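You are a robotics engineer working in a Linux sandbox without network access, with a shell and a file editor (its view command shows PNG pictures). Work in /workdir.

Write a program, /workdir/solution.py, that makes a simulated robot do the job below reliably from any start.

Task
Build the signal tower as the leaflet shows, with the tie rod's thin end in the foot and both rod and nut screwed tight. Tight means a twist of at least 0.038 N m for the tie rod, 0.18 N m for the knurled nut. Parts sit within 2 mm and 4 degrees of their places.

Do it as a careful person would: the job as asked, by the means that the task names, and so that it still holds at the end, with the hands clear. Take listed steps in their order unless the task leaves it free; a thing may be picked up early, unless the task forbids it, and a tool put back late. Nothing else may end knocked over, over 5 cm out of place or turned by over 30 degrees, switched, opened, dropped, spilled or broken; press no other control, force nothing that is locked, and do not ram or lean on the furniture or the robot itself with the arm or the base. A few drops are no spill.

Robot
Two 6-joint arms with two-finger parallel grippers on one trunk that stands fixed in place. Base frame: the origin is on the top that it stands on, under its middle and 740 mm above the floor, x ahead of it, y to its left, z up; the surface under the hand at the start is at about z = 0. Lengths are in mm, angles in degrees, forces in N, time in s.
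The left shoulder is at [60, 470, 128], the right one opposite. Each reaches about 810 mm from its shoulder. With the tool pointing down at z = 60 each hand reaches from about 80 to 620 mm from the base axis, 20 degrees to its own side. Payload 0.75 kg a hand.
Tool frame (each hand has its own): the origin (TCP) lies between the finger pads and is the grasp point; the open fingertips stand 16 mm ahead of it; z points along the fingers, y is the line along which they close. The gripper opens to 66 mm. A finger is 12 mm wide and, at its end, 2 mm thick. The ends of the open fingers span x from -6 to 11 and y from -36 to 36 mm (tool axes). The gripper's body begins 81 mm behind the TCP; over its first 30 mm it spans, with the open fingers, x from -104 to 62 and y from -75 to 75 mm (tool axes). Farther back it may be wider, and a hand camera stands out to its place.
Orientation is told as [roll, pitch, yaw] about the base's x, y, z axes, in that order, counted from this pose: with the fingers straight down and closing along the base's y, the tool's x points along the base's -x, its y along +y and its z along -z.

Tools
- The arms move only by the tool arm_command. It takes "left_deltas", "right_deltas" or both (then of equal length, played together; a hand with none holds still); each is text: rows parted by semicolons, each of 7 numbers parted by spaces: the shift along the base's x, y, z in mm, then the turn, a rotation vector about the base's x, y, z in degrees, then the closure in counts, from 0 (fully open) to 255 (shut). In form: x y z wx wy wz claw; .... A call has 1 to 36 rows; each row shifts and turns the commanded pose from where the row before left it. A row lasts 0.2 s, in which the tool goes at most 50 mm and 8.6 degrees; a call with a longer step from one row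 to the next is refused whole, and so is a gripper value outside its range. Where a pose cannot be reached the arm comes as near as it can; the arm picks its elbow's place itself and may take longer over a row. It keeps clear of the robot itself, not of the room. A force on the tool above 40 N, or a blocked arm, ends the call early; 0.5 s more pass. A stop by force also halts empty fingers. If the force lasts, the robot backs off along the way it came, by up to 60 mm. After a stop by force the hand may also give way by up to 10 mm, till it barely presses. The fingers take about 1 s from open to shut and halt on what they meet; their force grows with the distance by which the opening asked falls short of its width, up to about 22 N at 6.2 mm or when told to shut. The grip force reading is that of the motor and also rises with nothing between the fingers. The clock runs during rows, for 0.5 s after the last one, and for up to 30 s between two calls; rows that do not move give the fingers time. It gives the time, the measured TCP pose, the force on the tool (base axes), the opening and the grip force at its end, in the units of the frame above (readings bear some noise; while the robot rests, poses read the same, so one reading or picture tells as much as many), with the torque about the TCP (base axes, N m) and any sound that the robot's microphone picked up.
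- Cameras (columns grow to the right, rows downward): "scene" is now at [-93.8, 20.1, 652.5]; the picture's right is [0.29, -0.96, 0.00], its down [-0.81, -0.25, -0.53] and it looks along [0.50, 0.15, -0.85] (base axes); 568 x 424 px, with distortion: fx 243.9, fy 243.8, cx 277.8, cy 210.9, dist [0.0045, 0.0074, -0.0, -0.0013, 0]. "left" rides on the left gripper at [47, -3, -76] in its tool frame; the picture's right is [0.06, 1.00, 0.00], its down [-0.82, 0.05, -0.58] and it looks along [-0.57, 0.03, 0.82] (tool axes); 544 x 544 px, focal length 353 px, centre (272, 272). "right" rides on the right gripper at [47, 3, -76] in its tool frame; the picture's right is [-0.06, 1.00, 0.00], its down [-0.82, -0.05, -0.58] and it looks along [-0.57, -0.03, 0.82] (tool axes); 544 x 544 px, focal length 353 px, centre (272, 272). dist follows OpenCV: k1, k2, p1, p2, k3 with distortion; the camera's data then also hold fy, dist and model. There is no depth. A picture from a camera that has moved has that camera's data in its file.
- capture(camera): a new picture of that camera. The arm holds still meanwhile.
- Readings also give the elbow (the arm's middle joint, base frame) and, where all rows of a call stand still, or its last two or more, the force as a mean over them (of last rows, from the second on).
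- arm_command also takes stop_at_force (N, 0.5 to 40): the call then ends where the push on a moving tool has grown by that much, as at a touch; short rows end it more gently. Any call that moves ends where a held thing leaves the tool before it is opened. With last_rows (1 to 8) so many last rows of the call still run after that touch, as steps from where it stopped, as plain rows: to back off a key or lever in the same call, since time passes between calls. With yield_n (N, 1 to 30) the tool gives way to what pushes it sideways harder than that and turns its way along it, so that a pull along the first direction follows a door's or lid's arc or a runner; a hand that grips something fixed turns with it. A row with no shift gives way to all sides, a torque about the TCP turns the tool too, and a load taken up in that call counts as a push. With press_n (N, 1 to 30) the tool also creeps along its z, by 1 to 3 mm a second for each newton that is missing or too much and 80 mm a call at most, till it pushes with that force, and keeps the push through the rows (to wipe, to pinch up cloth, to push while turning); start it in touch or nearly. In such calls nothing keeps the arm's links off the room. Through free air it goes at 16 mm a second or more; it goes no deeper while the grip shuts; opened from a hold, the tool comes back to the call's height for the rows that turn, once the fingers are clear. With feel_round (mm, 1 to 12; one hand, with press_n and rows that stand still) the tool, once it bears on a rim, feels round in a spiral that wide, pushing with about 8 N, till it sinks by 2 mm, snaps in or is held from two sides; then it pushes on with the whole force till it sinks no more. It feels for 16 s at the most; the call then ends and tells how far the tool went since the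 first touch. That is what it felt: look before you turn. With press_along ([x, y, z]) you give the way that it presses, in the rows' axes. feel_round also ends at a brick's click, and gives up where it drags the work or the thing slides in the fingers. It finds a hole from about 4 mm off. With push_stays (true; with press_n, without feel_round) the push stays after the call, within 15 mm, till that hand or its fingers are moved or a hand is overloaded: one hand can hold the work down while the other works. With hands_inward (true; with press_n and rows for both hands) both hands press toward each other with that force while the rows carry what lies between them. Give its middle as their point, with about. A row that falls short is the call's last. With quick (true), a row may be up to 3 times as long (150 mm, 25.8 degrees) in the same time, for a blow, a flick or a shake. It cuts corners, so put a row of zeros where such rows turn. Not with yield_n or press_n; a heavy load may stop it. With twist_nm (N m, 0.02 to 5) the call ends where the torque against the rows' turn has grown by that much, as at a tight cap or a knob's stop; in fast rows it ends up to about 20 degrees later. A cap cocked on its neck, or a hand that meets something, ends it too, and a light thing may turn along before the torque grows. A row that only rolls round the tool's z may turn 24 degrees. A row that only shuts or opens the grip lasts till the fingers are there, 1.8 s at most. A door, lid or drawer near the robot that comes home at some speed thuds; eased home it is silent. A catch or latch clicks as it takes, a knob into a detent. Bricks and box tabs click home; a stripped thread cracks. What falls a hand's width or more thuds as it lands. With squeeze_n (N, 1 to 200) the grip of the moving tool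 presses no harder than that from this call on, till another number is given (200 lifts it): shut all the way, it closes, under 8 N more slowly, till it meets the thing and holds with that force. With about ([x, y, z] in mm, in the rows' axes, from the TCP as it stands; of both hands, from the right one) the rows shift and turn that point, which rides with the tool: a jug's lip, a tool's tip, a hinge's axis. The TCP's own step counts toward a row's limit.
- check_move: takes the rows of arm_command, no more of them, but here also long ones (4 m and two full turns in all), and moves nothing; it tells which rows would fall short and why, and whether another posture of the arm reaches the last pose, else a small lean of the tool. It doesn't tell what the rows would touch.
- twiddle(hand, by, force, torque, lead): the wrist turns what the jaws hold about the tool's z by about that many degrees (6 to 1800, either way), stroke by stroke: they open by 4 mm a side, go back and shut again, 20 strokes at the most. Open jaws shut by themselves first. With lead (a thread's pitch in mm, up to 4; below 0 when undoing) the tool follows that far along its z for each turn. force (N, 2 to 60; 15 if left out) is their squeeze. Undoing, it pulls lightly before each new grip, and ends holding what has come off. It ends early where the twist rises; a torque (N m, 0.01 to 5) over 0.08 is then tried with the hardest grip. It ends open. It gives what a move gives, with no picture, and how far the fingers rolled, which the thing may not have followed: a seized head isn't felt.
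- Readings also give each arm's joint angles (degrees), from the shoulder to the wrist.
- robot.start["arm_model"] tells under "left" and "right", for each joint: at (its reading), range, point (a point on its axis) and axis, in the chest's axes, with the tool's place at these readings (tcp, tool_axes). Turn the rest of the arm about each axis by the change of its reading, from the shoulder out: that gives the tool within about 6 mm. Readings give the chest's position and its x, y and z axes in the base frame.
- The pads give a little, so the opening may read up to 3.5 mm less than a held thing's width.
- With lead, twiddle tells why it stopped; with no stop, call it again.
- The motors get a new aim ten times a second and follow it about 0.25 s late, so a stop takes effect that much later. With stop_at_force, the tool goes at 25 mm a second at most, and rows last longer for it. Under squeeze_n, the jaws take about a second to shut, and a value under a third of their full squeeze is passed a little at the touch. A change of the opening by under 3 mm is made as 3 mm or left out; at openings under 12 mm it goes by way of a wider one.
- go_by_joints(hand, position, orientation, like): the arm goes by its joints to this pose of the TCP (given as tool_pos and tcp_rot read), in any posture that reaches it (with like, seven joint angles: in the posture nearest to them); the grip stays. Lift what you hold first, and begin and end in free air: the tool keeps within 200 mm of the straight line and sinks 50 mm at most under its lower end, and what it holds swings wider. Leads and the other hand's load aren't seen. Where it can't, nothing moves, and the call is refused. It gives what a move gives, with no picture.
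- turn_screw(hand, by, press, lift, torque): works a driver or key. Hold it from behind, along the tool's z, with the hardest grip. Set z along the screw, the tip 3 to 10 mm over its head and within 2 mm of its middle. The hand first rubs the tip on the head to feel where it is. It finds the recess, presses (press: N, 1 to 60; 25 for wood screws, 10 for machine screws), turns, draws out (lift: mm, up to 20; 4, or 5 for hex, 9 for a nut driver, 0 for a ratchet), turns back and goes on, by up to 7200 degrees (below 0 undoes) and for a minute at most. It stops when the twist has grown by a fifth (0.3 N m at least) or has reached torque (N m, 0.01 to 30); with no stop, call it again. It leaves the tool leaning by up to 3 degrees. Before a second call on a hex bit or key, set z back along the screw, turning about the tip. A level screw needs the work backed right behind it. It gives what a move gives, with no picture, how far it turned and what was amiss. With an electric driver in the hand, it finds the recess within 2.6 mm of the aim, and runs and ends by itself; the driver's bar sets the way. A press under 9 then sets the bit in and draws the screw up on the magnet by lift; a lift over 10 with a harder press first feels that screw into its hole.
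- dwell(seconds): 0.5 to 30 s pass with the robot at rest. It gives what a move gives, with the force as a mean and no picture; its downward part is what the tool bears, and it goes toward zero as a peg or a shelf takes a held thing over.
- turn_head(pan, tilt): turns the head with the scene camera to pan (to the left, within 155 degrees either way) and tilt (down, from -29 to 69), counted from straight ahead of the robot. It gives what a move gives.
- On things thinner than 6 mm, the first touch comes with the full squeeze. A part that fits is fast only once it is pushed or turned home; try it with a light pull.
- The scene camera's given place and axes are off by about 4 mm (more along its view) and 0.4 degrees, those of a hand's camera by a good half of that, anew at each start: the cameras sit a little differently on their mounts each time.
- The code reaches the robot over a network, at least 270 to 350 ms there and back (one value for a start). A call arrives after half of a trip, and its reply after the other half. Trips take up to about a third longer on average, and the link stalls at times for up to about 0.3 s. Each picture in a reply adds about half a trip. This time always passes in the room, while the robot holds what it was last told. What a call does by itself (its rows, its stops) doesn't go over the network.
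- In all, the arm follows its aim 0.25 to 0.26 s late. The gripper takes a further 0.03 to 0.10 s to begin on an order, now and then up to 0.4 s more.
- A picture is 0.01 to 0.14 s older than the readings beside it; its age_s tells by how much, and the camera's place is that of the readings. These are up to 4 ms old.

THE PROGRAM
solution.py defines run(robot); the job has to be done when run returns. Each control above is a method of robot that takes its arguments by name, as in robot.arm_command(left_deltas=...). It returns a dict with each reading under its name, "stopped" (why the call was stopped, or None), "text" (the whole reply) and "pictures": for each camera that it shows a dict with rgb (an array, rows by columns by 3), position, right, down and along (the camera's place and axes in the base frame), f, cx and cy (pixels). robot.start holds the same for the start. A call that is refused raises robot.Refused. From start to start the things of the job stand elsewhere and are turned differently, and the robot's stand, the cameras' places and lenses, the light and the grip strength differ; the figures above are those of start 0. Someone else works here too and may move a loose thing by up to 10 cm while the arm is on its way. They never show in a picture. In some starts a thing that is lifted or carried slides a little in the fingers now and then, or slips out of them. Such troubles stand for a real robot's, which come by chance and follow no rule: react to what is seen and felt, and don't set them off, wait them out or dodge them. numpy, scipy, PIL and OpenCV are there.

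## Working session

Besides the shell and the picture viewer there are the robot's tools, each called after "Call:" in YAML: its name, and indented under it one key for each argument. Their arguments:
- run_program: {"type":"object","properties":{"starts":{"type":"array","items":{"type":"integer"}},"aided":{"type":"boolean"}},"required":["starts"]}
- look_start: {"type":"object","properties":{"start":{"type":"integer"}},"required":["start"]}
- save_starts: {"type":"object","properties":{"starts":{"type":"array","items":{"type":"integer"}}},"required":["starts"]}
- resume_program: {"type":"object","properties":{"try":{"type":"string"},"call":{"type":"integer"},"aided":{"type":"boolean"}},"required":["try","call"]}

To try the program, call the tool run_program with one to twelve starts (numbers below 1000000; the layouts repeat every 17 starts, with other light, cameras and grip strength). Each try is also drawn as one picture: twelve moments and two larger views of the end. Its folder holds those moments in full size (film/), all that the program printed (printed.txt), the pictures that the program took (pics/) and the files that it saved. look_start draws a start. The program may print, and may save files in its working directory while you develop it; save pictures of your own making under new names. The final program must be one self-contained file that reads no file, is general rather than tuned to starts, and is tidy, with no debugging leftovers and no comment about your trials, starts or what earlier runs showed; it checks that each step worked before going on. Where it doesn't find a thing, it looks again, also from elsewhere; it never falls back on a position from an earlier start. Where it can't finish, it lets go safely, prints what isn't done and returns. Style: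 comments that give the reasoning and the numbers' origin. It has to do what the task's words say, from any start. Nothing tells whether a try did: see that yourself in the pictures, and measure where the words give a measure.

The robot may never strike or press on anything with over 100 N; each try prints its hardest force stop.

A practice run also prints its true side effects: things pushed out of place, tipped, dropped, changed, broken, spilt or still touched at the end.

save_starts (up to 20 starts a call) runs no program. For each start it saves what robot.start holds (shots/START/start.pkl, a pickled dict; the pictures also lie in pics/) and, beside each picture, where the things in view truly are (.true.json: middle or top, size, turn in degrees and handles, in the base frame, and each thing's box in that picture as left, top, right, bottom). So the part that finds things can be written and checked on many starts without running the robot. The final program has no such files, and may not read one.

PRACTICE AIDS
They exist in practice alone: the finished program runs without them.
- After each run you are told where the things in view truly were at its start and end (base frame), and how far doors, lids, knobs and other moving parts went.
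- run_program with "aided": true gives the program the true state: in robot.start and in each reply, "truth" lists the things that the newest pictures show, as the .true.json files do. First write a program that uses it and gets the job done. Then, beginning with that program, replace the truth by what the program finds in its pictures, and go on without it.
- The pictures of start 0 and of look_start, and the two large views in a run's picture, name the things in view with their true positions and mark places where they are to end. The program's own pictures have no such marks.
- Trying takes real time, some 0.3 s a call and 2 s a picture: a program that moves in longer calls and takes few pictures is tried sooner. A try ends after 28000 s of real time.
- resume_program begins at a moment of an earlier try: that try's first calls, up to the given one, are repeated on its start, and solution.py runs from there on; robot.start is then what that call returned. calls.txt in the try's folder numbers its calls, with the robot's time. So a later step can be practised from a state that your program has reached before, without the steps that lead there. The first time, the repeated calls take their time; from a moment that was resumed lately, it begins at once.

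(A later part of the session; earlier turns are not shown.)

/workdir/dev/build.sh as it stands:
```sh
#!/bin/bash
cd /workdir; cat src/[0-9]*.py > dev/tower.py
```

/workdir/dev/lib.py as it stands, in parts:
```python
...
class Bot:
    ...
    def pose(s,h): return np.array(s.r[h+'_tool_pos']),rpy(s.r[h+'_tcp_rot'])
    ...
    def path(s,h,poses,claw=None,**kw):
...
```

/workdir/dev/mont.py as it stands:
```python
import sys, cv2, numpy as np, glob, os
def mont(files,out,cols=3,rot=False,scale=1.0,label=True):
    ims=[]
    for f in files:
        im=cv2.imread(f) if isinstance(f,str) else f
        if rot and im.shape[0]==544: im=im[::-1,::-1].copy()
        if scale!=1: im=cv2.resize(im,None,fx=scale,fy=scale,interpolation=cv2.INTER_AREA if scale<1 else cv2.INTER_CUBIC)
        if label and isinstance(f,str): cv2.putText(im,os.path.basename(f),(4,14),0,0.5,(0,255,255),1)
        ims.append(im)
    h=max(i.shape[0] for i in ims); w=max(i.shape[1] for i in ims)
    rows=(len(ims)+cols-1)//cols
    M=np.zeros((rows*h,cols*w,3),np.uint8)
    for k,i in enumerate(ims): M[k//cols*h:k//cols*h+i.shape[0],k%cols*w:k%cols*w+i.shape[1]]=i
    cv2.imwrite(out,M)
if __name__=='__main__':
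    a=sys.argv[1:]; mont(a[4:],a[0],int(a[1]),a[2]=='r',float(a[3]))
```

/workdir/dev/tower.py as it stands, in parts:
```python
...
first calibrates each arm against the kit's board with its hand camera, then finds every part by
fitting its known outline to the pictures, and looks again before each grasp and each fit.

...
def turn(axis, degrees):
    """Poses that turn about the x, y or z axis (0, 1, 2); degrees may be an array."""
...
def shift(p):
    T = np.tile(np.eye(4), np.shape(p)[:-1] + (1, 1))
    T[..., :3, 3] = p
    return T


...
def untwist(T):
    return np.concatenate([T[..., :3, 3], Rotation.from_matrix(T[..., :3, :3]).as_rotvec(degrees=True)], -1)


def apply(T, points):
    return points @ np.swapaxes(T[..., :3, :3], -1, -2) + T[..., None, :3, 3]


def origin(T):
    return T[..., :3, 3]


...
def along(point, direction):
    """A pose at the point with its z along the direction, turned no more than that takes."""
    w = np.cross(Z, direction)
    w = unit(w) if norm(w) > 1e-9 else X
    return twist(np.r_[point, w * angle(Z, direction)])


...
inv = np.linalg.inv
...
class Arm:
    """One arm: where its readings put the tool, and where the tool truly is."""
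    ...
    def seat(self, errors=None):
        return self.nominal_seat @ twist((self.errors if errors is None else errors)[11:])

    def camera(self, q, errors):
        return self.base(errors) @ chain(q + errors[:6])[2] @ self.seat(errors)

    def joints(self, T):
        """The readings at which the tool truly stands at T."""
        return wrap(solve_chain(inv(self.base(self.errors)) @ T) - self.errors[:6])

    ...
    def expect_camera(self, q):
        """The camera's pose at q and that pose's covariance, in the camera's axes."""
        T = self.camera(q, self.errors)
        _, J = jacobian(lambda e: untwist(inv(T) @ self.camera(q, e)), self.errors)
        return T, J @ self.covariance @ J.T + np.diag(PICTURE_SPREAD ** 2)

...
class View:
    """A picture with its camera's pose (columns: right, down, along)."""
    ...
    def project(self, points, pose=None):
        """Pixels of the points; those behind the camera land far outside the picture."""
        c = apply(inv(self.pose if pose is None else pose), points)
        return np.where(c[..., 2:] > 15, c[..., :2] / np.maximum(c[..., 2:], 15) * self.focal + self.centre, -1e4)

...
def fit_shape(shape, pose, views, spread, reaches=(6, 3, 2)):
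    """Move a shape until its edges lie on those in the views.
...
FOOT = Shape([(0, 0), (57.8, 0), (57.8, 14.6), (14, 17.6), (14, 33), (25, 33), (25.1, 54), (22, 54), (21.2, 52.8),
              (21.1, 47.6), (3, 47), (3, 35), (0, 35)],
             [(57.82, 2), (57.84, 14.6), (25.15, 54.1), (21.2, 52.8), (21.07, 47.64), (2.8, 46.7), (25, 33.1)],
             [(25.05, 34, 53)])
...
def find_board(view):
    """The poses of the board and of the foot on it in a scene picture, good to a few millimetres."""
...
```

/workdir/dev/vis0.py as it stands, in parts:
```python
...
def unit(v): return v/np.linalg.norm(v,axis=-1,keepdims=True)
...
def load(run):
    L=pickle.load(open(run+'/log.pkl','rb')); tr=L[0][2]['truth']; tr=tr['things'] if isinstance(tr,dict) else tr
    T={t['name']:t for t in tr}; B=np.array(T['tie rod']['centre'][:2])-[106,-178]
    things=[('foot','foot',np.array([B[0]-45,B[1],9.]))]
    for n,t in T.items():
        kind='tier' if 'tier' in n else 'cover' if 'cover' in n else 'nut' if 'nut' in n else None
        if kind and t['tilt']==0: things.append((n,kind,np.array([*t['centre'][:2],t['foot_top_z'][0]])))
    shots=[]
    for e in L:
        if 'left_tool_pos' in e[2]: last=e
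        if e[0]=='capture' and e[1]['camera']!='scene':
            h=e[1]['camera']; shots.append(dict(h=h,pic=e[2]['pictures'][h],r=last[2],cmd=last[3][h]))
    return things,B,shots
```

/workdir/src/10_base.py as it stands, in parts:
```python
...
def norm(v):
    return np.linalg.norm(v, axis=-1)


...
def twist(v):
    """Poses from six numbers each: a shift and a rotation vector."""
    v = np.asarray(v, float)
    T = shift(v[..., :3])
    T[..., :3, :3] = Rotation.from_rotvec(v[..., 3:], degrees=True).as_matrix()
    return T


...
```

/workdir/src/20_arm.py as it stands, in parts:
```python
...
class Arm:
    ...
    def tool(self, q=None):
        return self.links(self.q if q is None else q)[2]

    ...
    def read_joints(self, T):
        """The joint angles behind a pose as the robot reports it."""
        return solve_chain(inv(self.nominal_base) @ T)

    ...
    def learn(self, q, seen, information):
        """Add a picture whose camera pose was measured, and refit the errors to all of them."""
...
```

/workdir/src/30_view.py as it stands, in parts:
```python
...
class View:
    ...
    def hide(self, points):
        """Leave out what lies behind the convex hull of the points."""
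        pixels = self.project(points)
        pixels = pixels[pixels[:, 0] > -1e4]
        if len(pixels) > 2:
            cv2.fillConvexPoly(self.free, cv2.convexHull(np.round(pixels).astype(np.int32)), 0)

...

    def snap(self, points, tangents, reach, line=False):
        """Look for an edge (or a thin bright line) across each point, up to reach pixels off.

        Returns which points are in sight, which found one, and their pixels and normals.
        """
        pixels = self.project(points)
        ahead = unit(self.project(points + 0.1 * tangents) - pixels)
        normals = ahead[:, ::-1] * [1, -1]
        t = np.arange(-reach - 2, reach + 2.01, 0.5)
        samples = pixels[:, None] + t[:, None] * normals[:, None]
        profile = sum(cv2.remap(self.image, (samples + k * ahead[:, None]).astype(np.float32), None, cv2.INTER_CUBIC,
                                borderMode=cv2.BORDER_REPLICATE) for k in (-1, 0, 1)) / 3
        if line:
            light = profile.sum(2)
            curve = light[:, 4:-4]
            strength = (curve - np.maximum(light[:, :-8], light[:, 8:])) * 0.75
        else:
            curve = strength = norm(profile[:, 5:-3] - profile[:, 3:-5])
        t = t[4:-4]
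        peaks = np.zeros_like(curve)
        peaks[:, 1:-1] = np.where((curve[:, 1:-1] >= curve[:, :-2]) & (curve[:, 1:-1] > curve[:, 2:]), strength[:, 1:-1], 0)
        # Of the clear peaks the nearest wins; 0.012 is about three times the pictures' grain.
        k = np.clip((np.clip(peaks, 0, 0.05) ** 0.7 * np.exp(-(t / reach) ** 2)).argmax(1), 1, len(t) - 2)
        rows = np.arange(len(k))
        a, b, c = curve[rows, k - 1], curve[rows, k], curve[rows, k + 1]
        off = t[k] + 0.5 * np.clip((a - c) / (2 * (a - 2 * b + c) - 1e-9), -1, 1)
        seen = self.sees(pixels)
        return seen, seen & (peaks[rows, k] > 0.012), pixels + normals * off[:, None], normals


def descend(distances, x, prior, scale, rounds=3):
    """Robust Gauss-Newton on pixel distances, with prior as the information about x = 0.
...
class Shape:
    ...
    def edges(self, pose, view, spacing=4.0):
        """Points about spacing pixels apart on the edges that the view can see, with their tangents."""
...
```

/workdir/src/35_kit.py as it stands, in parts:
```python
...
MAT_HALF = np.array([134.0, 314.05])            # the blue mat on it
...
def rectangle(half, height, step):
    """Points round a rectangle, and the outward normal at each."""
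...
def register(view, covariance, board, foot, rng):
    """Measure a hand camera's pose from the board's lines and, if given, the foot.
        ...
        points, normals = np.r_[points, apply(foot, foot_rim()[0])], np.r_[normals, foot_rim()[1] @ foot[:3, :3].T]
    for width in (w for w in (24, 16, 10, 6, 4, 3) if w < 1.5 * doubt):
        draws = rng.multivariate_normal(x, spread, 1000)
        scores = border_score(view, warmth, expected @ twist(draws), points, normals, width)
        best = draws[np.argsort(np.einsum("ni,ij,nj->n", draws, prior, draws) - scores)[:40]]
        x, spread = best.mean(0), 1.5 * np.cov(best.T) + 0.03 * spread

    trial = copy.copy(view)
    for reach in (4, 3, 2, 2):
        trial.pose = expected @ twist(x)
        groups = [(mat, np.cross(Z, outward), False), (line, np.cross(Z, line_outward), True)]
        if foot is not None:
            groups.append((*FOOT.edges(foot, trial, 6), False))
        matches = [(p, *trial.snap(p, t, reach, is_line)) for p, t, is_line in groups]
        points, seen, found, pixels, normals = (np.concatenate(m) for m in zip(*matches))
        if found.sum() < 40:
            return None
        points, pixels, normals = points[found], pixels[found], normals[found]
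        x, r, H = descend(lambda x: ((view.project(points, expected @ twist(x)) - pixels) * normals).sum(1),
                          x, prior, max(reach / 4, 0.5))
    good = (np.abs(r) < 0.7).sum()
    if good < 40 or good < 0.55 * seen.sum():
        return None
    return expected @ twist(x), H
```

```bash
cd /workdir; cat >> src/50_robot.py <<'E'

    def viewpoints(self, arm, target, distance, slant):
        """Free postures whose camera looks at the target, at most slant degrees from straight down."""
        count = 600
        cameras = (shift(target) @ turn(2, self.rng.uniform(0, 360, count)) @ turn(1, 180 - slant * self.rng.random(count) ** 0.5)
                   @ turn(2, self.rng.uniform(0, 360, count)) @ shift(-Z * distance * self.rng.uniform(0.9, 1.1, (count, 1))))
        qs = arm.joints(cameras @ inv(arm.seat()))
        qs = qs[comfort(qs) > 6]
        qs = qs[self.clearance(arm, qs) > 30]
        return qs[np.argsort(np.abs(qs - arm.q).max(1))]

    def park(self, arm):
        """Fold the arm up at its own side, out of the cameras' and the other arm's way."""
        self.travel(arm, np.array([-5 * arm.side, -25, 115, 0, 70, np.clip(arm.q[5], -120, 120)]))

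    def scene_view(self):
        return View(self.robot.capture(camera="scene")["pictures"]["scene"])
E
python3 - <<'E'
p='/workdir/src/50_robot.py'; s=open(p).read()
s=s.replace('''        route = find_route(arm.q, q, lambda qs: self.clearance(arm, qs, ignore=ignore), self.rng)
''','''        route = find_route(arm.q, q, lambda qs: self.clearance(arm, qs, ignore=ignore, above=45), self.rng)
''')
s=s.replace('''    def clearance(self, arm, qs, gap=None, ignore=(), load=None):
        """The least distance of the arm and its load from anything else, for each posture."""
''','''    def clearance(self, arm, qs, gap=None, ignore=(), load=None, above=-np.inf):
        """The least distance of the arm and its load from anything else, for each posture.

        With above, all up to that height counts as taken: a part may lie where it was not seen.
        """
''')
s=s.replace('''        least = (self.room.distance(centres, ignore) - radii).min(-1)
''','''        least = (np.minimum(self.room.distance(centres, ignore), centres[..., 2] - above) - radii).min(-1)
''')
s=s.replace("qs = qs[self.clearance(arm, qs) > 30]","qs = qs[self.clearance(arm, qs, above=45) > 30]")
open(p,'w').write(s)
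E
cat > dev/harness.py <<'E'
import pickle, sys, os, time, traceback, copy
sys.path.insert(0,'/workdir/dev')
import numpy as np
np.set_printoptions(precision=2,suppress=True,linewidth=200)
class Proxy:
    def __init__(s,robot):
        s._r=robot; s.start=robot.start; s.Refused=robot.Refused; s.n=0; s.log=[('start',{},s._slim(robot.start))]
    def _slim(s,r):
        r=dict(r)
        if r.get('pictures'): r['pictures']={k:{a:b for a,b in v.items() if a!='rgb'} for k,v in r['pictures'].items()}
        return r
    def __getattr__(s,name):
        if name.startswith('__'): raise AttributeError(name)
        def f(**kw):
            r=getattr(s._r,name)(**kw); s.n+=1; s.log.append((name,kw,s._slim(r))); return r
        return f
    def save(s): pickle.dump(s.log,open('log.pkl','wb'))
def truth(robot):
    t=robot.start['truth']; t=t['things'] if isinstance(t,dict) else t
    return {x['name']:x for x in t}
def checkpoint(w,name):
    r=w.robot; w.robot=None
    try: pickle.dump(w,open(f'state_{name}.pkl','wb'))
    finally: w.robot=r
    print('CHECKPOINT',name,'call',r.n,'t',w.reply['time_s'])
def restore(path,robot):
    w=pickle.load(open(path,'rb')); w.robot=robot; return w
def keep(w,view,name):
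    v=copy.copy(view); v.image=None; pickle.dump((v,[copy.deepcopy(a) for a in w.arms]),open(f'view_{name}.pkl','wb'))
E
cat > dev/show.py <<'E'
from harness import *
from tower import *
from mont import mont
def getview(path):
    v,arms=pickle.load(open(path,'rb')); v.image=cv2.GaussianBlur(np.sqrt(v.rgb.astype(np.float32)/255),(0,0),0.8); return v,arms
def canvas(v,sc=2,mask=False,gain=1.0):
    im=(255*(v.rgb[...,::-1]/255.)**(1/gain)).astype('u1')
    if mask: im[(v.free>0)&(cv2.erode(v.free,np.ones((3,3),'u1'))==0)]=(0,255,255)
    return cv2.resize(im,None,fx=sc,fy=sc,interpolation=cv2.INTER_CUBIC)
def dots(im,v,P,col=(0,255,0),sc=2,r=1):
    for u in v.project(P):
        if u[0]>-1e3 and abs(u).max()<5000: cv2.circle(im,tuple(((u+.5)*sc-.5).round().astype(int)),r,col,-1)
    return im
def crop(im,v,p,half,sc=2):
    u=((v.project(p[None])[0]+.5)*sc).astype(int); im=cv2.copyMakeBorder(im,*[half*2]*4,cv2.BORDER_CONSTANT); u=np.clip(u,-half,im.shape[0]-3*half)+half*2
    return im[u[1]-half:u[1]+half,u[0]-half:u[0]+half]
E
cat > dev/e1.py <<'E'
from harness import *
from tower import *
def setup(robot):
    w=Workplace(robot)
    w.room.board,foot,s=find_board(View(robot.start['pictures']['scene']))
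    for a in w.arms: w.command_joints(a,a.q)
    for a in w.arms: w.park(a)
    w.read(robot.turn_head(pan=0,tilt=62))
    w.room.board,foot,s=find_board(w.scene_view()); print('board',untwist(w.room.board),origin(foot))
    w.views=[]
    for a in w.arms:
        B=origin(w.room.board); views=[]
        for k,(t,d,sl) in enumerate([([B[0]+60,a.side*300,0],300,20),([130,a.side*300,0],300,20),([130,a.side*130,0],300,20),([B[0]+70,B[1]+a.side*120,0],300,20),
                       (origin(foot),240,35),(origin(foot),200,40),(origin(foot),260,40)]):
            qs=w.viewpoints(a,np.array(t,float),d,sl)[:40]
            gain=[np.linalg.slogdet(a.expect_camera(q)[1])[1]-np.abs(q-a.q).max()/25 for q in qs]
            w.travel(a,qs[np.argmax(gain)]); v=w.look(a); views.append(v); keep(w,v,f'{a.name}{k}')
            print(a.name,k,a.q.round(0),bool(v.registered),np.sqrt(np.diag(a.expect_camera(a.q)[1]))[[0,3]],w.reply['time_s'])
            if k==4 and w.foot is None:
                for u in views: u.pose=a.camera(u.q,a.errors)
                w.foot,sc,cov=fit_shape(FOOT,foot,views[2:],[8,8,.05,.02],(9,6,3,2)); print('foot',origin(w.foot),sc,apply(inv(w.room.board),origin(w.foot)[None]))
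        w.views+=[(a,v) for v in views]
        print(a.errors); w.park(a)
    for a,v in w.views: v.pose=a.camera(v.q,a.errors)
    w.room.things['foot base']=(w.foot,58,0,18); w.room.things['foot']=(w.foot,26,0,54)
    return w
SH_={'tier':TIER,'buzzer':TIER,'cover':COVER,'nut':NUT}
def from_truth(w,T):
    W=w.room.board@inv(shift([T['tie rod']['centre'][0]-106,T['tie rod']['centre'][1]+178,0])); w.parts={}
    for n,t in T.items():
        sh=[s for k,s in SH_.items() if k in n]
        if n=='tie rod': sh=[ROD]; P=W@along(np.array(t['centre'])+[0,102,0],-Y)
        elif sh: P=W@shift([*t['centre'][:2],t['foot_top_z'][0]])
        else: continue
        w.parts[n]=(sh[0],P); w.room.put(n,sh[0],P)
def run(robot):
    robot=Proxy(robot)
    try:
        w=setup(robot); from_truth(w,truth(robot)); checkpoint(w,'a')
    finally: robot.save()
E
dev/build.sh; cat > solution.py <<'E'
import sys; sys.path.insert(0,'/workdir/dev')
from e1 import run
E
```

```text
(no output)
```

Call:
run_program:
  starts: [0]
  aided: true

```text
start 0: the program ran to its end; ended at 74 s after 36 calls; force stops 0; side effects: none; picture: runs/008_start0/film.png
truly, at the start (base frame, mm): buzzer middle [192.0, -181.0, 26.0], turned 104.0 degrees; white lamp tier middle [387.0, 143.0, 26.0], turned 0.0 degrees; blue lamp tier middle [276.0, -146.0, 26.0], turned -109.0 degrees; green lamp tier middle [147.0, 282.0, 26.0], turned 152.0 degrees; orange lamp tier middle [321.0, 271.0, 26.0], turned -134.0 degrees; red lamp tier middle [124.0, 196.0, 26.0], turned 111.0 degrees; tower cover middle [158.0, -103.0, 19.0], turned -56.0 degrees; tie rod middle [366.0, -158.0, 25.0], turned 0.0 degrees; knurled nut middle [326.0, -223.0, 17.0], turned 97.0 degrees; signal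 tower leaflet middle [527.0, 17.0, 133.0], turned -90.0 degrees; tower kit board middle [260.0, 20.0, 13.0], turned -90.0 degrees; tower foot middle [215.0, 20.0, 36.0], turned -90.0 degrees
truly, at the end (base frame, mm): buzzer middle [192.0, -181.0, 26.0], turned 104.0 degrees; white lamp tier middle [387.0, 143.0, 26.0], turned 0.0 degrees; blue lamp tier middle [276.0, -146.0, 26.0], turned -109.0 degrees; green lamp tier middle [147.0, 282.0, 26.0], turned 152.0 degrees; orange lamp tier middle [321.0, 271.0, 26.0], turned -134.0 degrees; red lamp tier middle [124.0, 196.0, 26.0], turned 111.0 degrees; tower cover middle [158.0, -103.0, 19.0], turned -56.0 degrees; tie rod middle [366.0, -158.0, 25.0], turned 0.0 degrees; knurled nut middle [326.0, -223.0, 17.0], turned 97.0 degrees
board [256.22  20.27   0.     0.     0.    -0.  ] [211.22  18.27   9.  ]
left 0 [-30.   6.  91. -22.  96. -82.] True [3.24 0.43] 13.1
left 1 [-61. -20. 121. -17. 102. -49.] True [2.35 0.3 ] 17.0
left 2 [-85.   7.  93.  -2. 105. -27.] True [1.59 0.2 ] 20.5
left 3 [-61.  14.  87.  19. 100.  19.] True [1.38 0.28] 23.8
left 4 [-86.  19.  90.  38.  82.  48.] True [1.04 0.2 ] 27.9
foot [210.73  19.12   9.01] 0.33022636484687085 [[-45.49  -1.15   9.01]]
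left 5 [-91.   6. 120.  76.  45.  85.] False [1.85 0.24] 32.6
left 6 [-95.  -8. 133.  92.  32. 112.] False [1.85 0.24] 36.2
[-0.24 -0.2   1.04  0.22 -3.17 -1.21 -9.73 -4.48  6.14  0.11 -0.45 -0.78  0.06 -1.62  0.09  0.39  0.27]
right 0 [ 27.  -4. 105.  21.  92.  57.] True [1.75 0.96] 45.4
right 1 [ 59.  10.  99.  11. 120.  31.] True [2.69 0.64] 49.5
right 2 [ 81.  14.  78.   1. 117.  18.] True [0.83 0.13] 52.7
right 3 [ 73.  25.  69. -32. 110. -23.] True [0.72 0.12] 56.1
right 4 [ 90.  12.  96. -48.  70. -53.] True [0.63 0.12] 60.3
right 5 [  93.   16.  105.  -70.   45. -107.] True [0.67 0.13] 64.8
right 6 [ 72.  -9. 125. -45.  23. -81.] True [0.64 0.12] 68.8
[-1.06  0.01 -0.11  4.79 -0.41 -0.11 -3.82 -4.16  1.04  0.02 -0.06 -1.96  0.19 -0.38  0.27 -0.08 -0.02]
CHECKPOINT a call 36 t 73.5
```

```bash
cd /workdir; cat > dev/s1.py <<'E'
from show import *
run=sys.argv[1]; w=restore(run+'/state_a.pkl',None); ims=[]
for n in sys.argv[2:]:
    v,arms=getview(f'{run}/view_{n}.pkl'); im=canvas(v,1,True)
    dots(im,v,apply(w.room.board,rectangle(MAT_HALF,9,12)[0]),sc=1); dots(im,v,FOOT.edges(w.foot,v,8)[0],(0,0,255),sc=1); ims.append(im)
mont(ims,'/tmp/m.png',3)
E
python3 dev/s1.py runs/008_start0 left0 left1 left2 left3 left4 left5
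```

```text
(no output)
```

View /tmp/m.png

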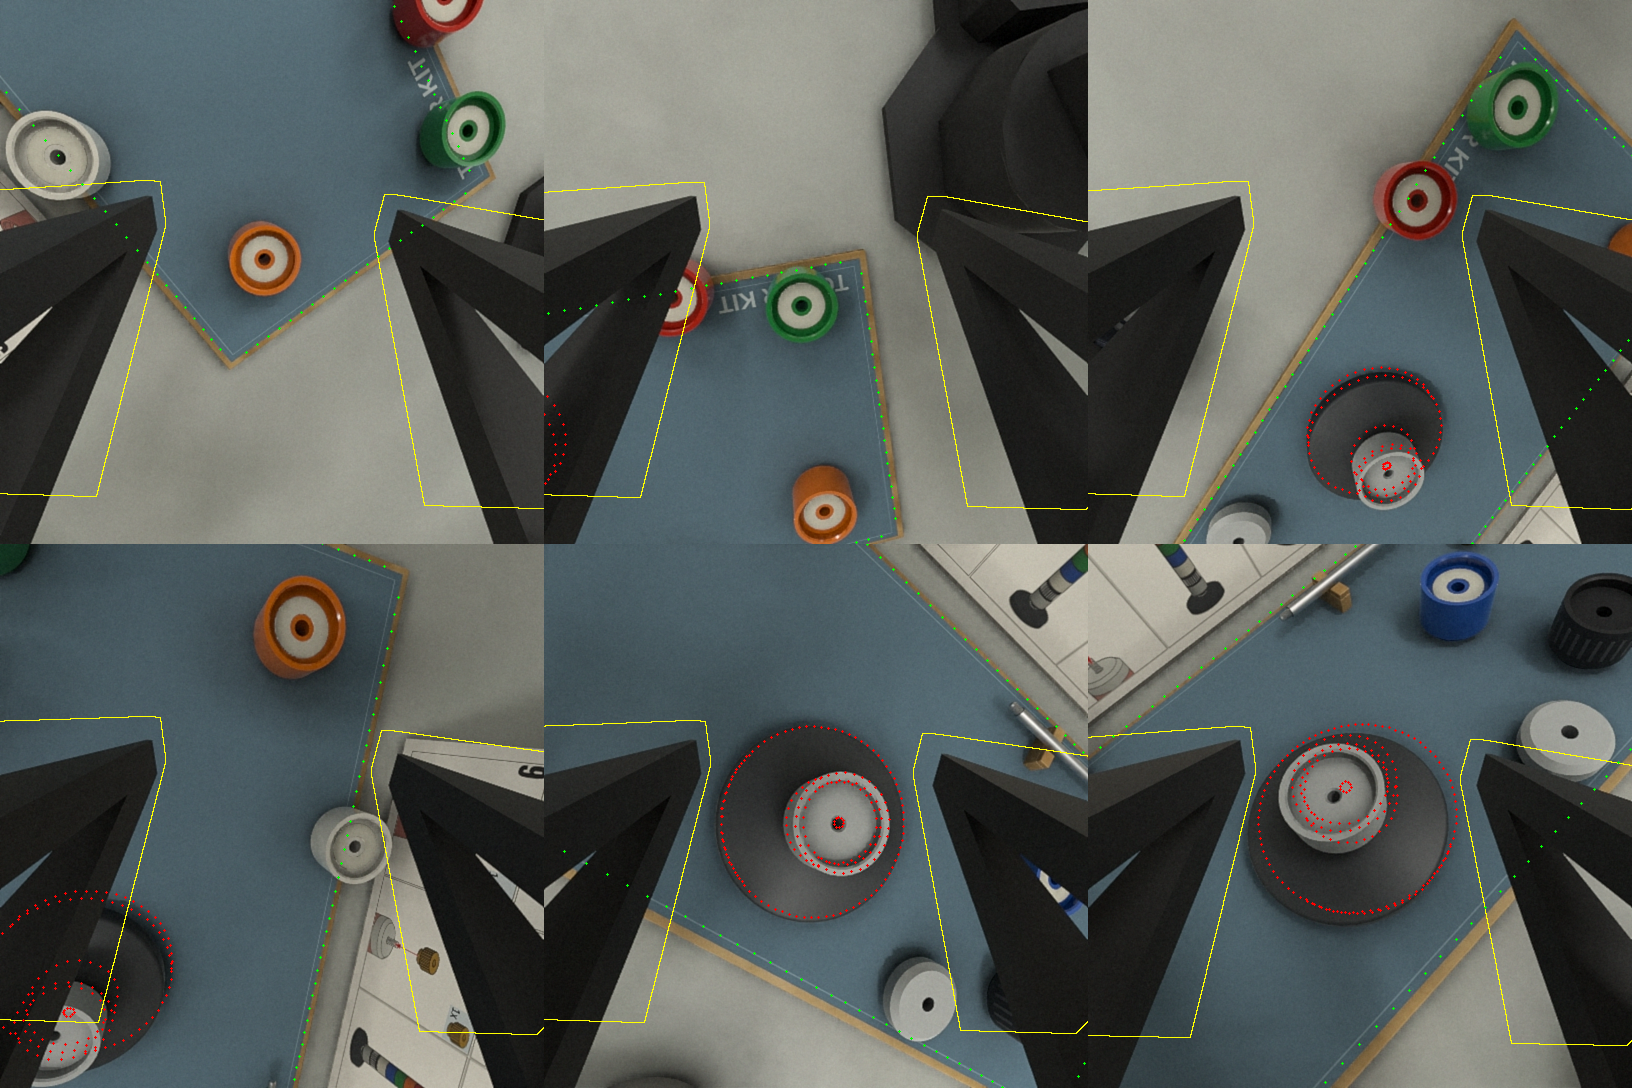

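```bash
cd /workdir; cat > dev/s2.py <<'E'
from show import *
run='runs/008_start0'
for n in ('right1','left1'):
    v,arms=getview(f'{run}/view_{n}.pkl'); a=arms[n[0]=='r']
    g=v.rgb.max(2); im=canvas(v,2,False,2.0); cv2.imwrite(f'/tmp/{n}.png',im)
v,arms=getview(f'{run}/view_left1.pkl'); a=arms[0]; S=a.nominal_seat
for y,px in ((-33,[(151,197),(157,228),(100,372),(30,544),(0,232)]),(33,[(398,210),(391,240),(440,385),(511,544),(544,258)])):
    for u in px:
        d=S[:3,:3]@np.r_[(np.array(u)-271.5)/353.3,1]; t=(y-S[1,3])/d[1]; print(y,u,S[:3,3]+d*t)
E
python3 dev/s2.py; python3 dev/mont.py /tmp/m.png 2 n 0.75 /tmp/left1.png /tmp/right1.png
```

```text
-33 (151, 197) [  6.88 -33.    13.15]
-33 (157, 228) [ -3.24 -33.    14.45]
-33 (100, 372) [-10.65 -33.   -31.13]
-33 (30, 544) [-14.43 -33.   -57.87]
-33 (0, 232) [ 25.51 -33.   -40.35]
33 (398, 210) [ 8.75 33.    9.48]
33 (391, 240) [ 0.24 33.    8.37]
33 (440, 385) [ -7.91  33.   -33.24]
33 (511, 544) [ -8.57  33.   -58.46]
33 (544, 258) [ 24.93  33.   -38.86]
```

View /tmp/m.png

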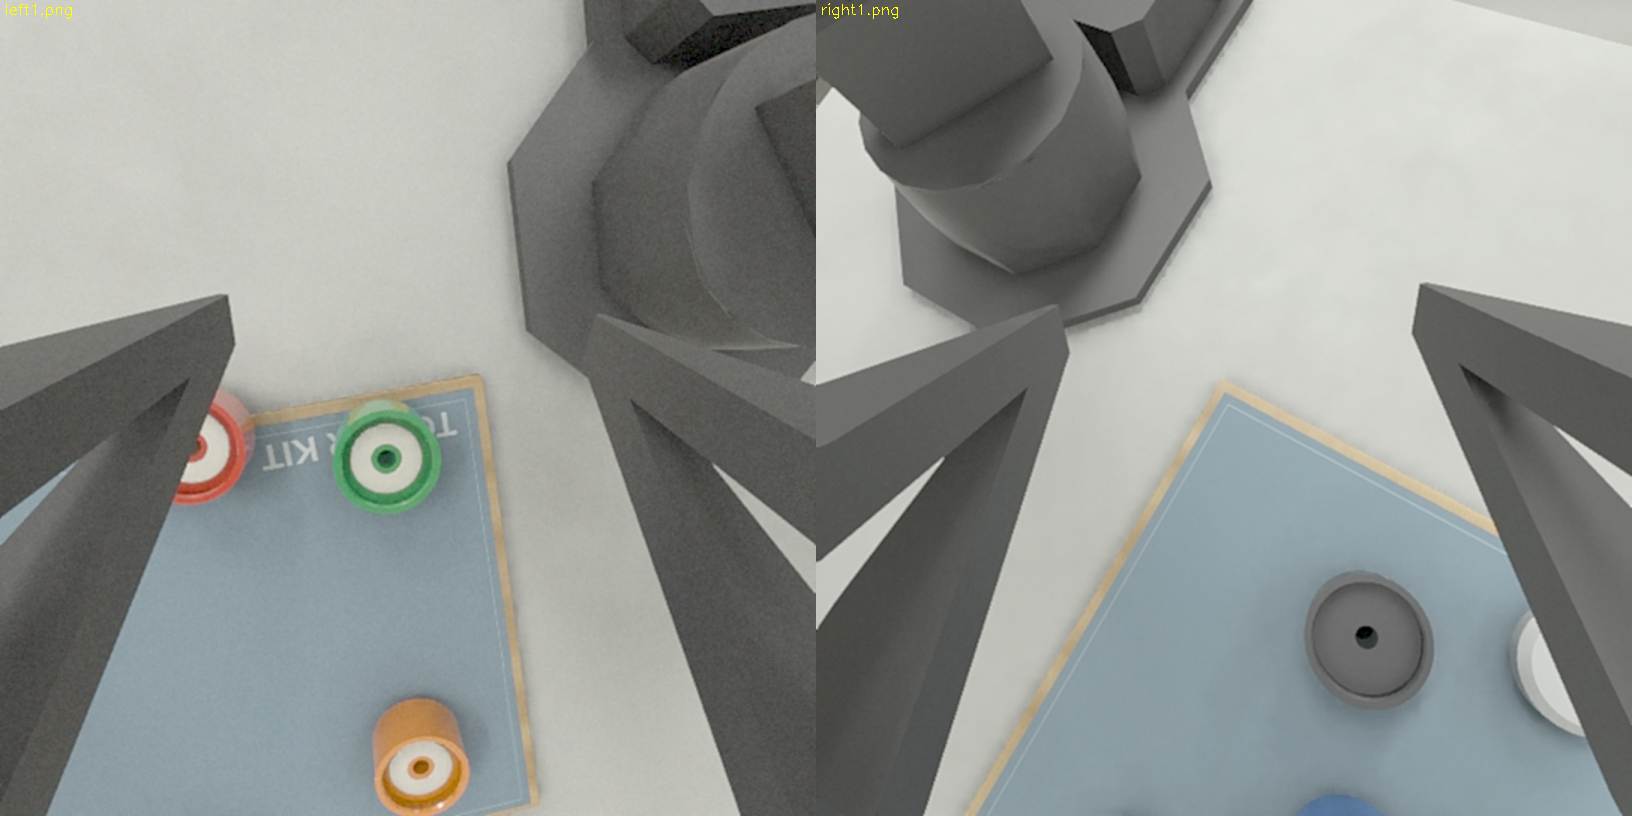

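```bash
cd /workdir; python3 - <<'E'
p='/workdir/src/30_view.py'; s=open(p).read()
s=s.replace('''    def snap(self, points, tangents, reach, line=False):
        """Look for an edge (or a thin bright line) across each point, up to reach pixels off.
''','''    def snap(self, points, tangents, reach, kind="edge"):
        """Look across each point, up to reach pixels off, for any "edge", a thin bright "line" or
        the "mat" border (blue on the tangent's left, wood on its right).
''')
s=s.replace('''        if line:
            light = profile.sum(2)
            curve = light[:, 4:-4]
            strength = (curve - np.maximum(light[:, :-8], light[:, 8:])) * 0.75
        else:
            curve = strength = norm(profile[:, 5:-3] - profile[:, 3:-5])
''','''        slope = profile[:, 5:-3] - profile[:, 3:-5]
        curve = strength = norm(slope)
        if kind == "line":
            light = profile.sum(2)
            curve = light[:, 4:-4]
            strength = (curve - np.maximum(light[:, :-8], light[:, 8:])) * 0.75
        elif kind == "mat":
            strength = (slope[..., 2] - slope[..., 0]) * 0.5
''')
open(p,'w').write(s)
p='/workdir/src/35_kit.py'; s=open(p).read()
s=s.replace('''    for reach in (4, 3, 2, 2):
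        trial.pose = expected @ twist(x)
        groups = [(mat, np.cross(Z, outward), False), (line, np.cross(Z, line_outward), True)]
        if foot is not None:
            groups.append((*FOOT.edges(foot, trial, 6), False))
        matches = [(p, *trial.snap(p, t, reach, is_line)) for p, t, is_line in groups]
        points, seen, found, pixels, normals = (np.concatenate(m) for m in zip(*matches))
        if found.sum() < 40:
            return None
        points, pixels, normals = points[found], pixels[found], normals[found]
        x, r, H = descend(lambda x: ((view.project(points, expected @ twist(x)) - pixels) * normals).sum(1),
                          x, prior, max(reach / 4, 0.5))
    good = (np.abs(r) < 0.7).sum()
    if good < 40 or good < 0.55 * seen.sum():
        return None
''','''    for reach in (12, 6, 4, 2, 2):
        trial.pose = expected @ twist(x)
        groups = [(mat, np.cross(Z, outward), "mat")]
        if reach < 6:       # these have neighbours a few pixels off, so they only come in at the end
            groups.append((line, np.cross(Z, line_outward), "line"))
            if foot is not None:
                groups.append((*FOOT.edges(foot, trial, 6), "edge"))
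        matches = [(p, *trial.snap(p, t, reach, kind)) for p, t, kind in groups]
        points, seen, found, pixels, normals = (np.concatenate(m) for m in zip(*matches))
        points, pixels, normals = points[found], pixels[found], normals[found]
        x, r, H = descend(lambda x: ((view.project(points, expected @ twist(x)) - pixels) * normals).sum(1),
                          x, prior, max(reach / 3, 0.6))
    good = (np.abs(r) < 0.7).sum()
    if good < 40 or good < 0.6 * seen.sum():
        return None
    view.share = good / seen.sum()
''')
open(p,'w').write(s)
p='/workdir/src/50_robot.py'; s=open(p).read()
s=s.replace('''            corners = finger_corners(arm.gap, side)[:6].reshape(-1, 3)
            view.hide(apply(arm.tool(q), corners))
''','''            view.hide(apply(arm.tool(q), (FINGER_OUTLINE + Y * arm.gap / 2) * [1, side, 1]))
''')
s=s.replace('''def tool_pose(point''','''# Points whose hull hides what a finger hides in its own camera's picture; y counts from its pad.
FINGER_OUTLINE = np.array([(9, 0, 15), (-3, 0, 15), (9, 3, 15), (-14, 0, -60), (-14, 0, -74), (27, 0, -40), (27, 45, -55), (-14, 45, -74)])


def tool_pose(point''')
open(p,'w').write(s)
E
dev/build.sh
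cat > dev/c2.py <<'E'
from show import *
run=sys.argv[1]; w=restore(run+'/state_a.pkl',None); rng=np.random.default_rng(0); foot=None; ims=[]
for h in ('left','right'):
    a=Arm(h); vs=[]
    for k in range(7):
        v,_=getview(f'{run}/view_{h}{k}.pkl'); v.pose,cov=a.expect_camera(v.q); v.free[:]=1
        for side in (-1,1): v.hide(apply(a.tool(v.q),(FINGER_OUTLINE+Y*33)*[1,side,1]))
        v.free=cv2.erode(v.free,np.ones((7,7),'u1'))
        r=register(v,cov,w.room.board,foot,rng); print(h,k,r and untwist(inv(v.pose)@r[0]),r and v.share)
        if r: a.learn(v.q,*r)
        vs.append(v)
        for u in vs: u.pose=a.camera(u.q,a.errors)
        if k==4 and foot is None:
            foot,sc,cov=fit_shape(FOOT,w.foot,vs[2:],[8,8,.05,.02],(9,6,3,2)); print('foot',sc,apply(inv(w.room.board),origin(foot)[None]))
    print(a.errors)
    for v in vs[::3]:
        im=canvas(v,1,True); dots(im,v,apply(w.room.board,rectangle(MAT_HALF,9,12)[0]),sc=1); dots(im,v,FOOT.edges(foot,v,8)[0],(0,0,255),sc=1); ims.append(im)
mont(ims,'/tmp/m.png',3)
E
python3 dev/c2.py runs/008_start0;  python3 dev/c1.py | grep -c None
```

```text
left 0 None None
left 1 [-12.79 -10.55   5.53  -2.34   0.53  -1.65] 0.8695652173913043
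left 2 [-1.84 -6.6   6.18 -1.09  0.42  0.48] 0.8765957446808511
left 3 [ 2.11 -4.09  0.82  0.01  0.3   0.08] 0.8766233766233766
left 4 [-0.18 -0.37 -0.23 -0.1   0.07 -0.02] 0.8947368421052632
foot 0.8546195652173914 [[-44.85   0.02   9.04]]
left 5 [-0.08 -0.48 -0.62  0.09 -0.08 -0.  ] 0.8349056603773585
left 6 [-0.57 -0.22 -0.24 -0.06 -0.03  0.01] 0.6368932038834951
[ -0.44   0.41  -0.03   1.56  -2.84  -1.42 -13.12  -1.41  -0.66  -0.07  -0.11  -1.07  -2.23   1.57   0.27   0.09   0.07]
right 0 [-5.51 -1.41 -5.28  3.81  2.85  2.36] 0.9864864864864865
right 1 [-0.42  3.88 -1.98  0.19  0.12  0.06] 1.0
right 2 [-1.71 -0.84  0.14 -0.06  0.28  0.14] 0.92
right 3 [-0.68  0.23  0.54  0.05 -0.01  0.1 ] 0.9140625
right 4 [-0.07 -0.03 -0.47 -0.08 -0.07 -0.  ] 0.8376623376623377
right 5 [ 0.25  0.43  0.18 -0.1   0.05 -0.01] 0.875
right 6 [-0.27 -0.27  0.2   0.1   0.11 -0.07] 0.7934990439770554
[-1.42 -0.47 -0.13  4.6  -0.38 -0.62 -6.4  -2.42 -2.69  0.1   0.25 -2.58 -0.55  0.69 -0.05 -0.04  0.01]
8
```

```bash
cd /workdir; sed -i 's/^    good = (np.abs(r) < 0.7).sum()$/    good = (np.abs(r) < 0.7).sum(); view.dbg = (good, seen.sum(), x)/' src/35_kit.py; dev/build.sh; sed -i 's/r and v.share)/v.dbg)/' dev/c2.py; python3 dev/c2.py runs/008_start0 | head -3
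```

```text
left 0 None (np.int64(108), np.int64(181), array([  7.46, -16.19, -13.88,  -1.28,  -1.78,  -2.2 ]))
left 1 [-12.79 -10.55   5.53  -2.34   0.53  -1.65] (np.int64(120), np.int64(138), array([-12.79, -10.55,   5.53,  -2.34,   0.53,  -1.65]))
left 2 [-1.84 -6.6   6.18 -1.09  0.42  0.48] (np.int64(206), np.int64(235), array([-1.84, -6.6 ,  6.18, -1.09,  0.42,  0.48]))
```

View /tmp/m.png

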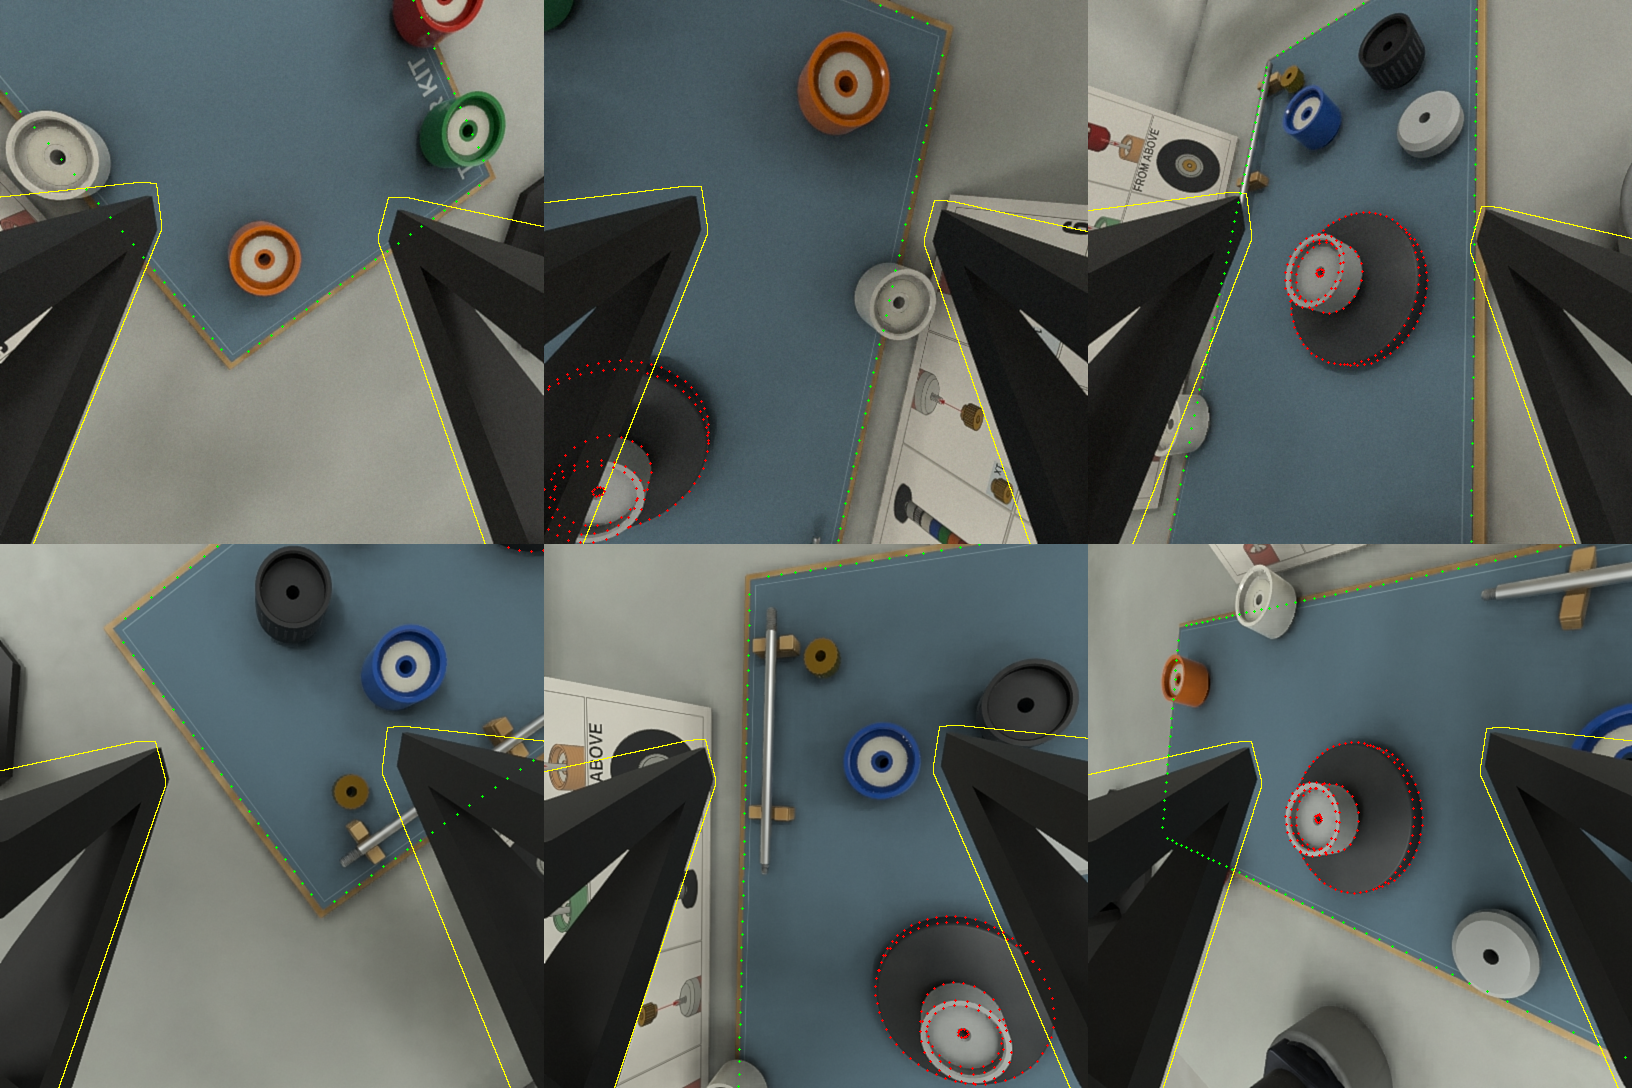

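```bash
cd /workdir; cat > dev/c3.py <<'E'
from show import *
import vis0
def tips(v,S,gap=66):
    # three silhouette edges of each finger -> corners -> back-projection on the pad plane
    out=[]; v=copy.copy(v); v.pose=S; v.free=np.ones_like(v.free)
    for side in (-1,1):
        C=np.array([(27,0,-40),(8,0,12),(-2,0,12),(-11,0,-58)],float)+[0,side*gap/2,0]; L=[]
        for a,b,lo,hi in ((C[0],C[1],.35,.95),(C[1],C[2],.2,.8),(C[2],C[3],.05,.6)):
            u=v.project(a+(b-a)*np.linspace(lo,hi,25)[:,None]); t=unit(u[-1]-u[0]); n=t[::-1]*[1,-1]*side
            s=np.arange(-22,22,.25); P=(u[:,None]+s[:,None]*n).astype('f4'); prof=cv2.remap(v.image.sum(2),P,None,cv2.INTER_CUBIC)
            g=prof[:,4:]-prof[:,:-4]; k=g.argmax(1) if g.max(1).mean()>-g.min(1).mean() else g.argmin(1)
            pts=u+s[k+2][:,None]*n; vx,vy,x0,y0=cv2.fitLine(pts.astype('f4'),cv2.DIST_WELSCH,1,.01,.01).ravel(); L.append(np.cross([x0,y0,1],[x0+vx,y0+vy,1]))
        for l,m in ((L[0],L[1]),(L[1],L[2])):
            c=np.cross(l,m); out.append(c[:2]/c[2])
    return np.array(out)
def tri(S,px):
    # symmetric corner pairs: solve y half-width, x, z  and the lateral offset
    d=np.c_[(px-271.5)/353.3,np.ones(4)]@S[:3,:3].T; o=[]
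    for i in (0,1):
        a,b=d[i],d[i+2]; k=np.hypot(a[0],a[2])/np.hypot(b[0],b[2]); t=68/(b[1]*k-a[1]); A,B=S[:3,3]+a*t,S[:3,3]+b*t*k
        o+=[*((A+B)/2),np.degrees((A-B)[0]/68)]
    return np.array(o)
if __name__=='__main__':
  for run in ('runs/006_start1','runs/006_start13'):
    things,B,shots=vis0.load(run); bd=shift([*B,0]); foot=shift(things[0][2])
    arms={h:Arm(h) for h in('left','right')}; rng=np.random.default_rng(0); px={h:[] for h in arms}
    for s in shots:
        a=arms[s['h']]; v=View(s['pic']); v.free=vis0.View(s['pic']).free.astype('u1')
        q=a.read_joints(v.pose@inv(a.nominal_seat)); v.pose,cov=a.expect_camera(q)
        r=register(v,cov,bd,foot,rng)
        if r: a.learn(q,*r)
        px[s['h']].append(tips(v,a.nominal_seat))
    for h,a in arms.items():
        p=np.median(px[h],0); print(h,a.errors[11:],'scatter',np.median(np.abs(px[h]-p)),tri(a.seat(),p),'nominal',tri(a.nominal_seat,p))
  for h in ('left','right'):
    a=Arm(h); p=np.median([tips(getview(f'runs/008_start0/view_{h}{k}.pkl')[0],a.nominal_seat) for k in range(7)],0)
    a.errors[11:]={'left':[-1.07,-2.23,1.57,0.27,0.09,0.07],'right':[-2.58,-0.55,0.69,-0.05,-0.04,0.01]}[h]
    print(h,tri(a.seat(),p),'nominal',tri(a.nominal_seat,p))
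E
sed -i 's/if good < 40 or good < 0.6 \* seen.sum():/if good < max(40, 0.45 * seen.sum(), 0.75 * found.sum()):/' src/35_kit.py; dev/build.sh; python3 dev/c3.py
```

```text
left [ 1.61 -0.88  0.6  -0.22  0.2   0.1 ] scatter 0.07173877413268315 [ 7.73 -0.09 18.38 -0.06 -3.03  0.01 18.41 -0.01] nominal [ 7.6  -2.11 17.54 -0.12 -3.16 -2.02 17.6  -0.07]
right [ 1.17 -0.27  2.55  0.07 -0.11 -0.1 ] scatter 0.08043917433676029 [ 7.78  0.08 18.14  0.04 -2.88  0.   18.19  0.1 ] nominal [ 8.97 -0.77 15.86  0.11 -1.7  -0.86 15.9   0.17]
left [ 0.99  0.74 -2.28 -0.02  0.04 -0.01] scatter 0.12374648164467317 [ 7.84 -0.04 17.62  0.22 -2.79  0.   17.58  0.06] nominal [ 7.11 -1.07 19.93  0.23 -3.52 -1.03 19.89  0.07]
right [ 1.56  0.23 -0.2   0.11 -0.   -0.05] scatter 0.12888260231424908 [ 7.88  0.01 18.05 -0.1  -2.72 -0.1  17.95 -0.16] nominal [ 7.87 -1.52 18.27 -0.06 -2.73 -1.65 18.16 -0.12]
left [ 8.4  -0.21 17.23  0.08 -2.34 -0.13 17.41  0.05] nominal [ 7.1   0.75 14.49  0.04 -3.63  0.83 14.61  0.01]
right [ 7.69  0.17 18.29 -0.2  -2.86  0.13 18.1  -0.15] nominal [ 7.56  2.82 17.45 -0.21 -2.99  2.78 17.26 -0.16]
```

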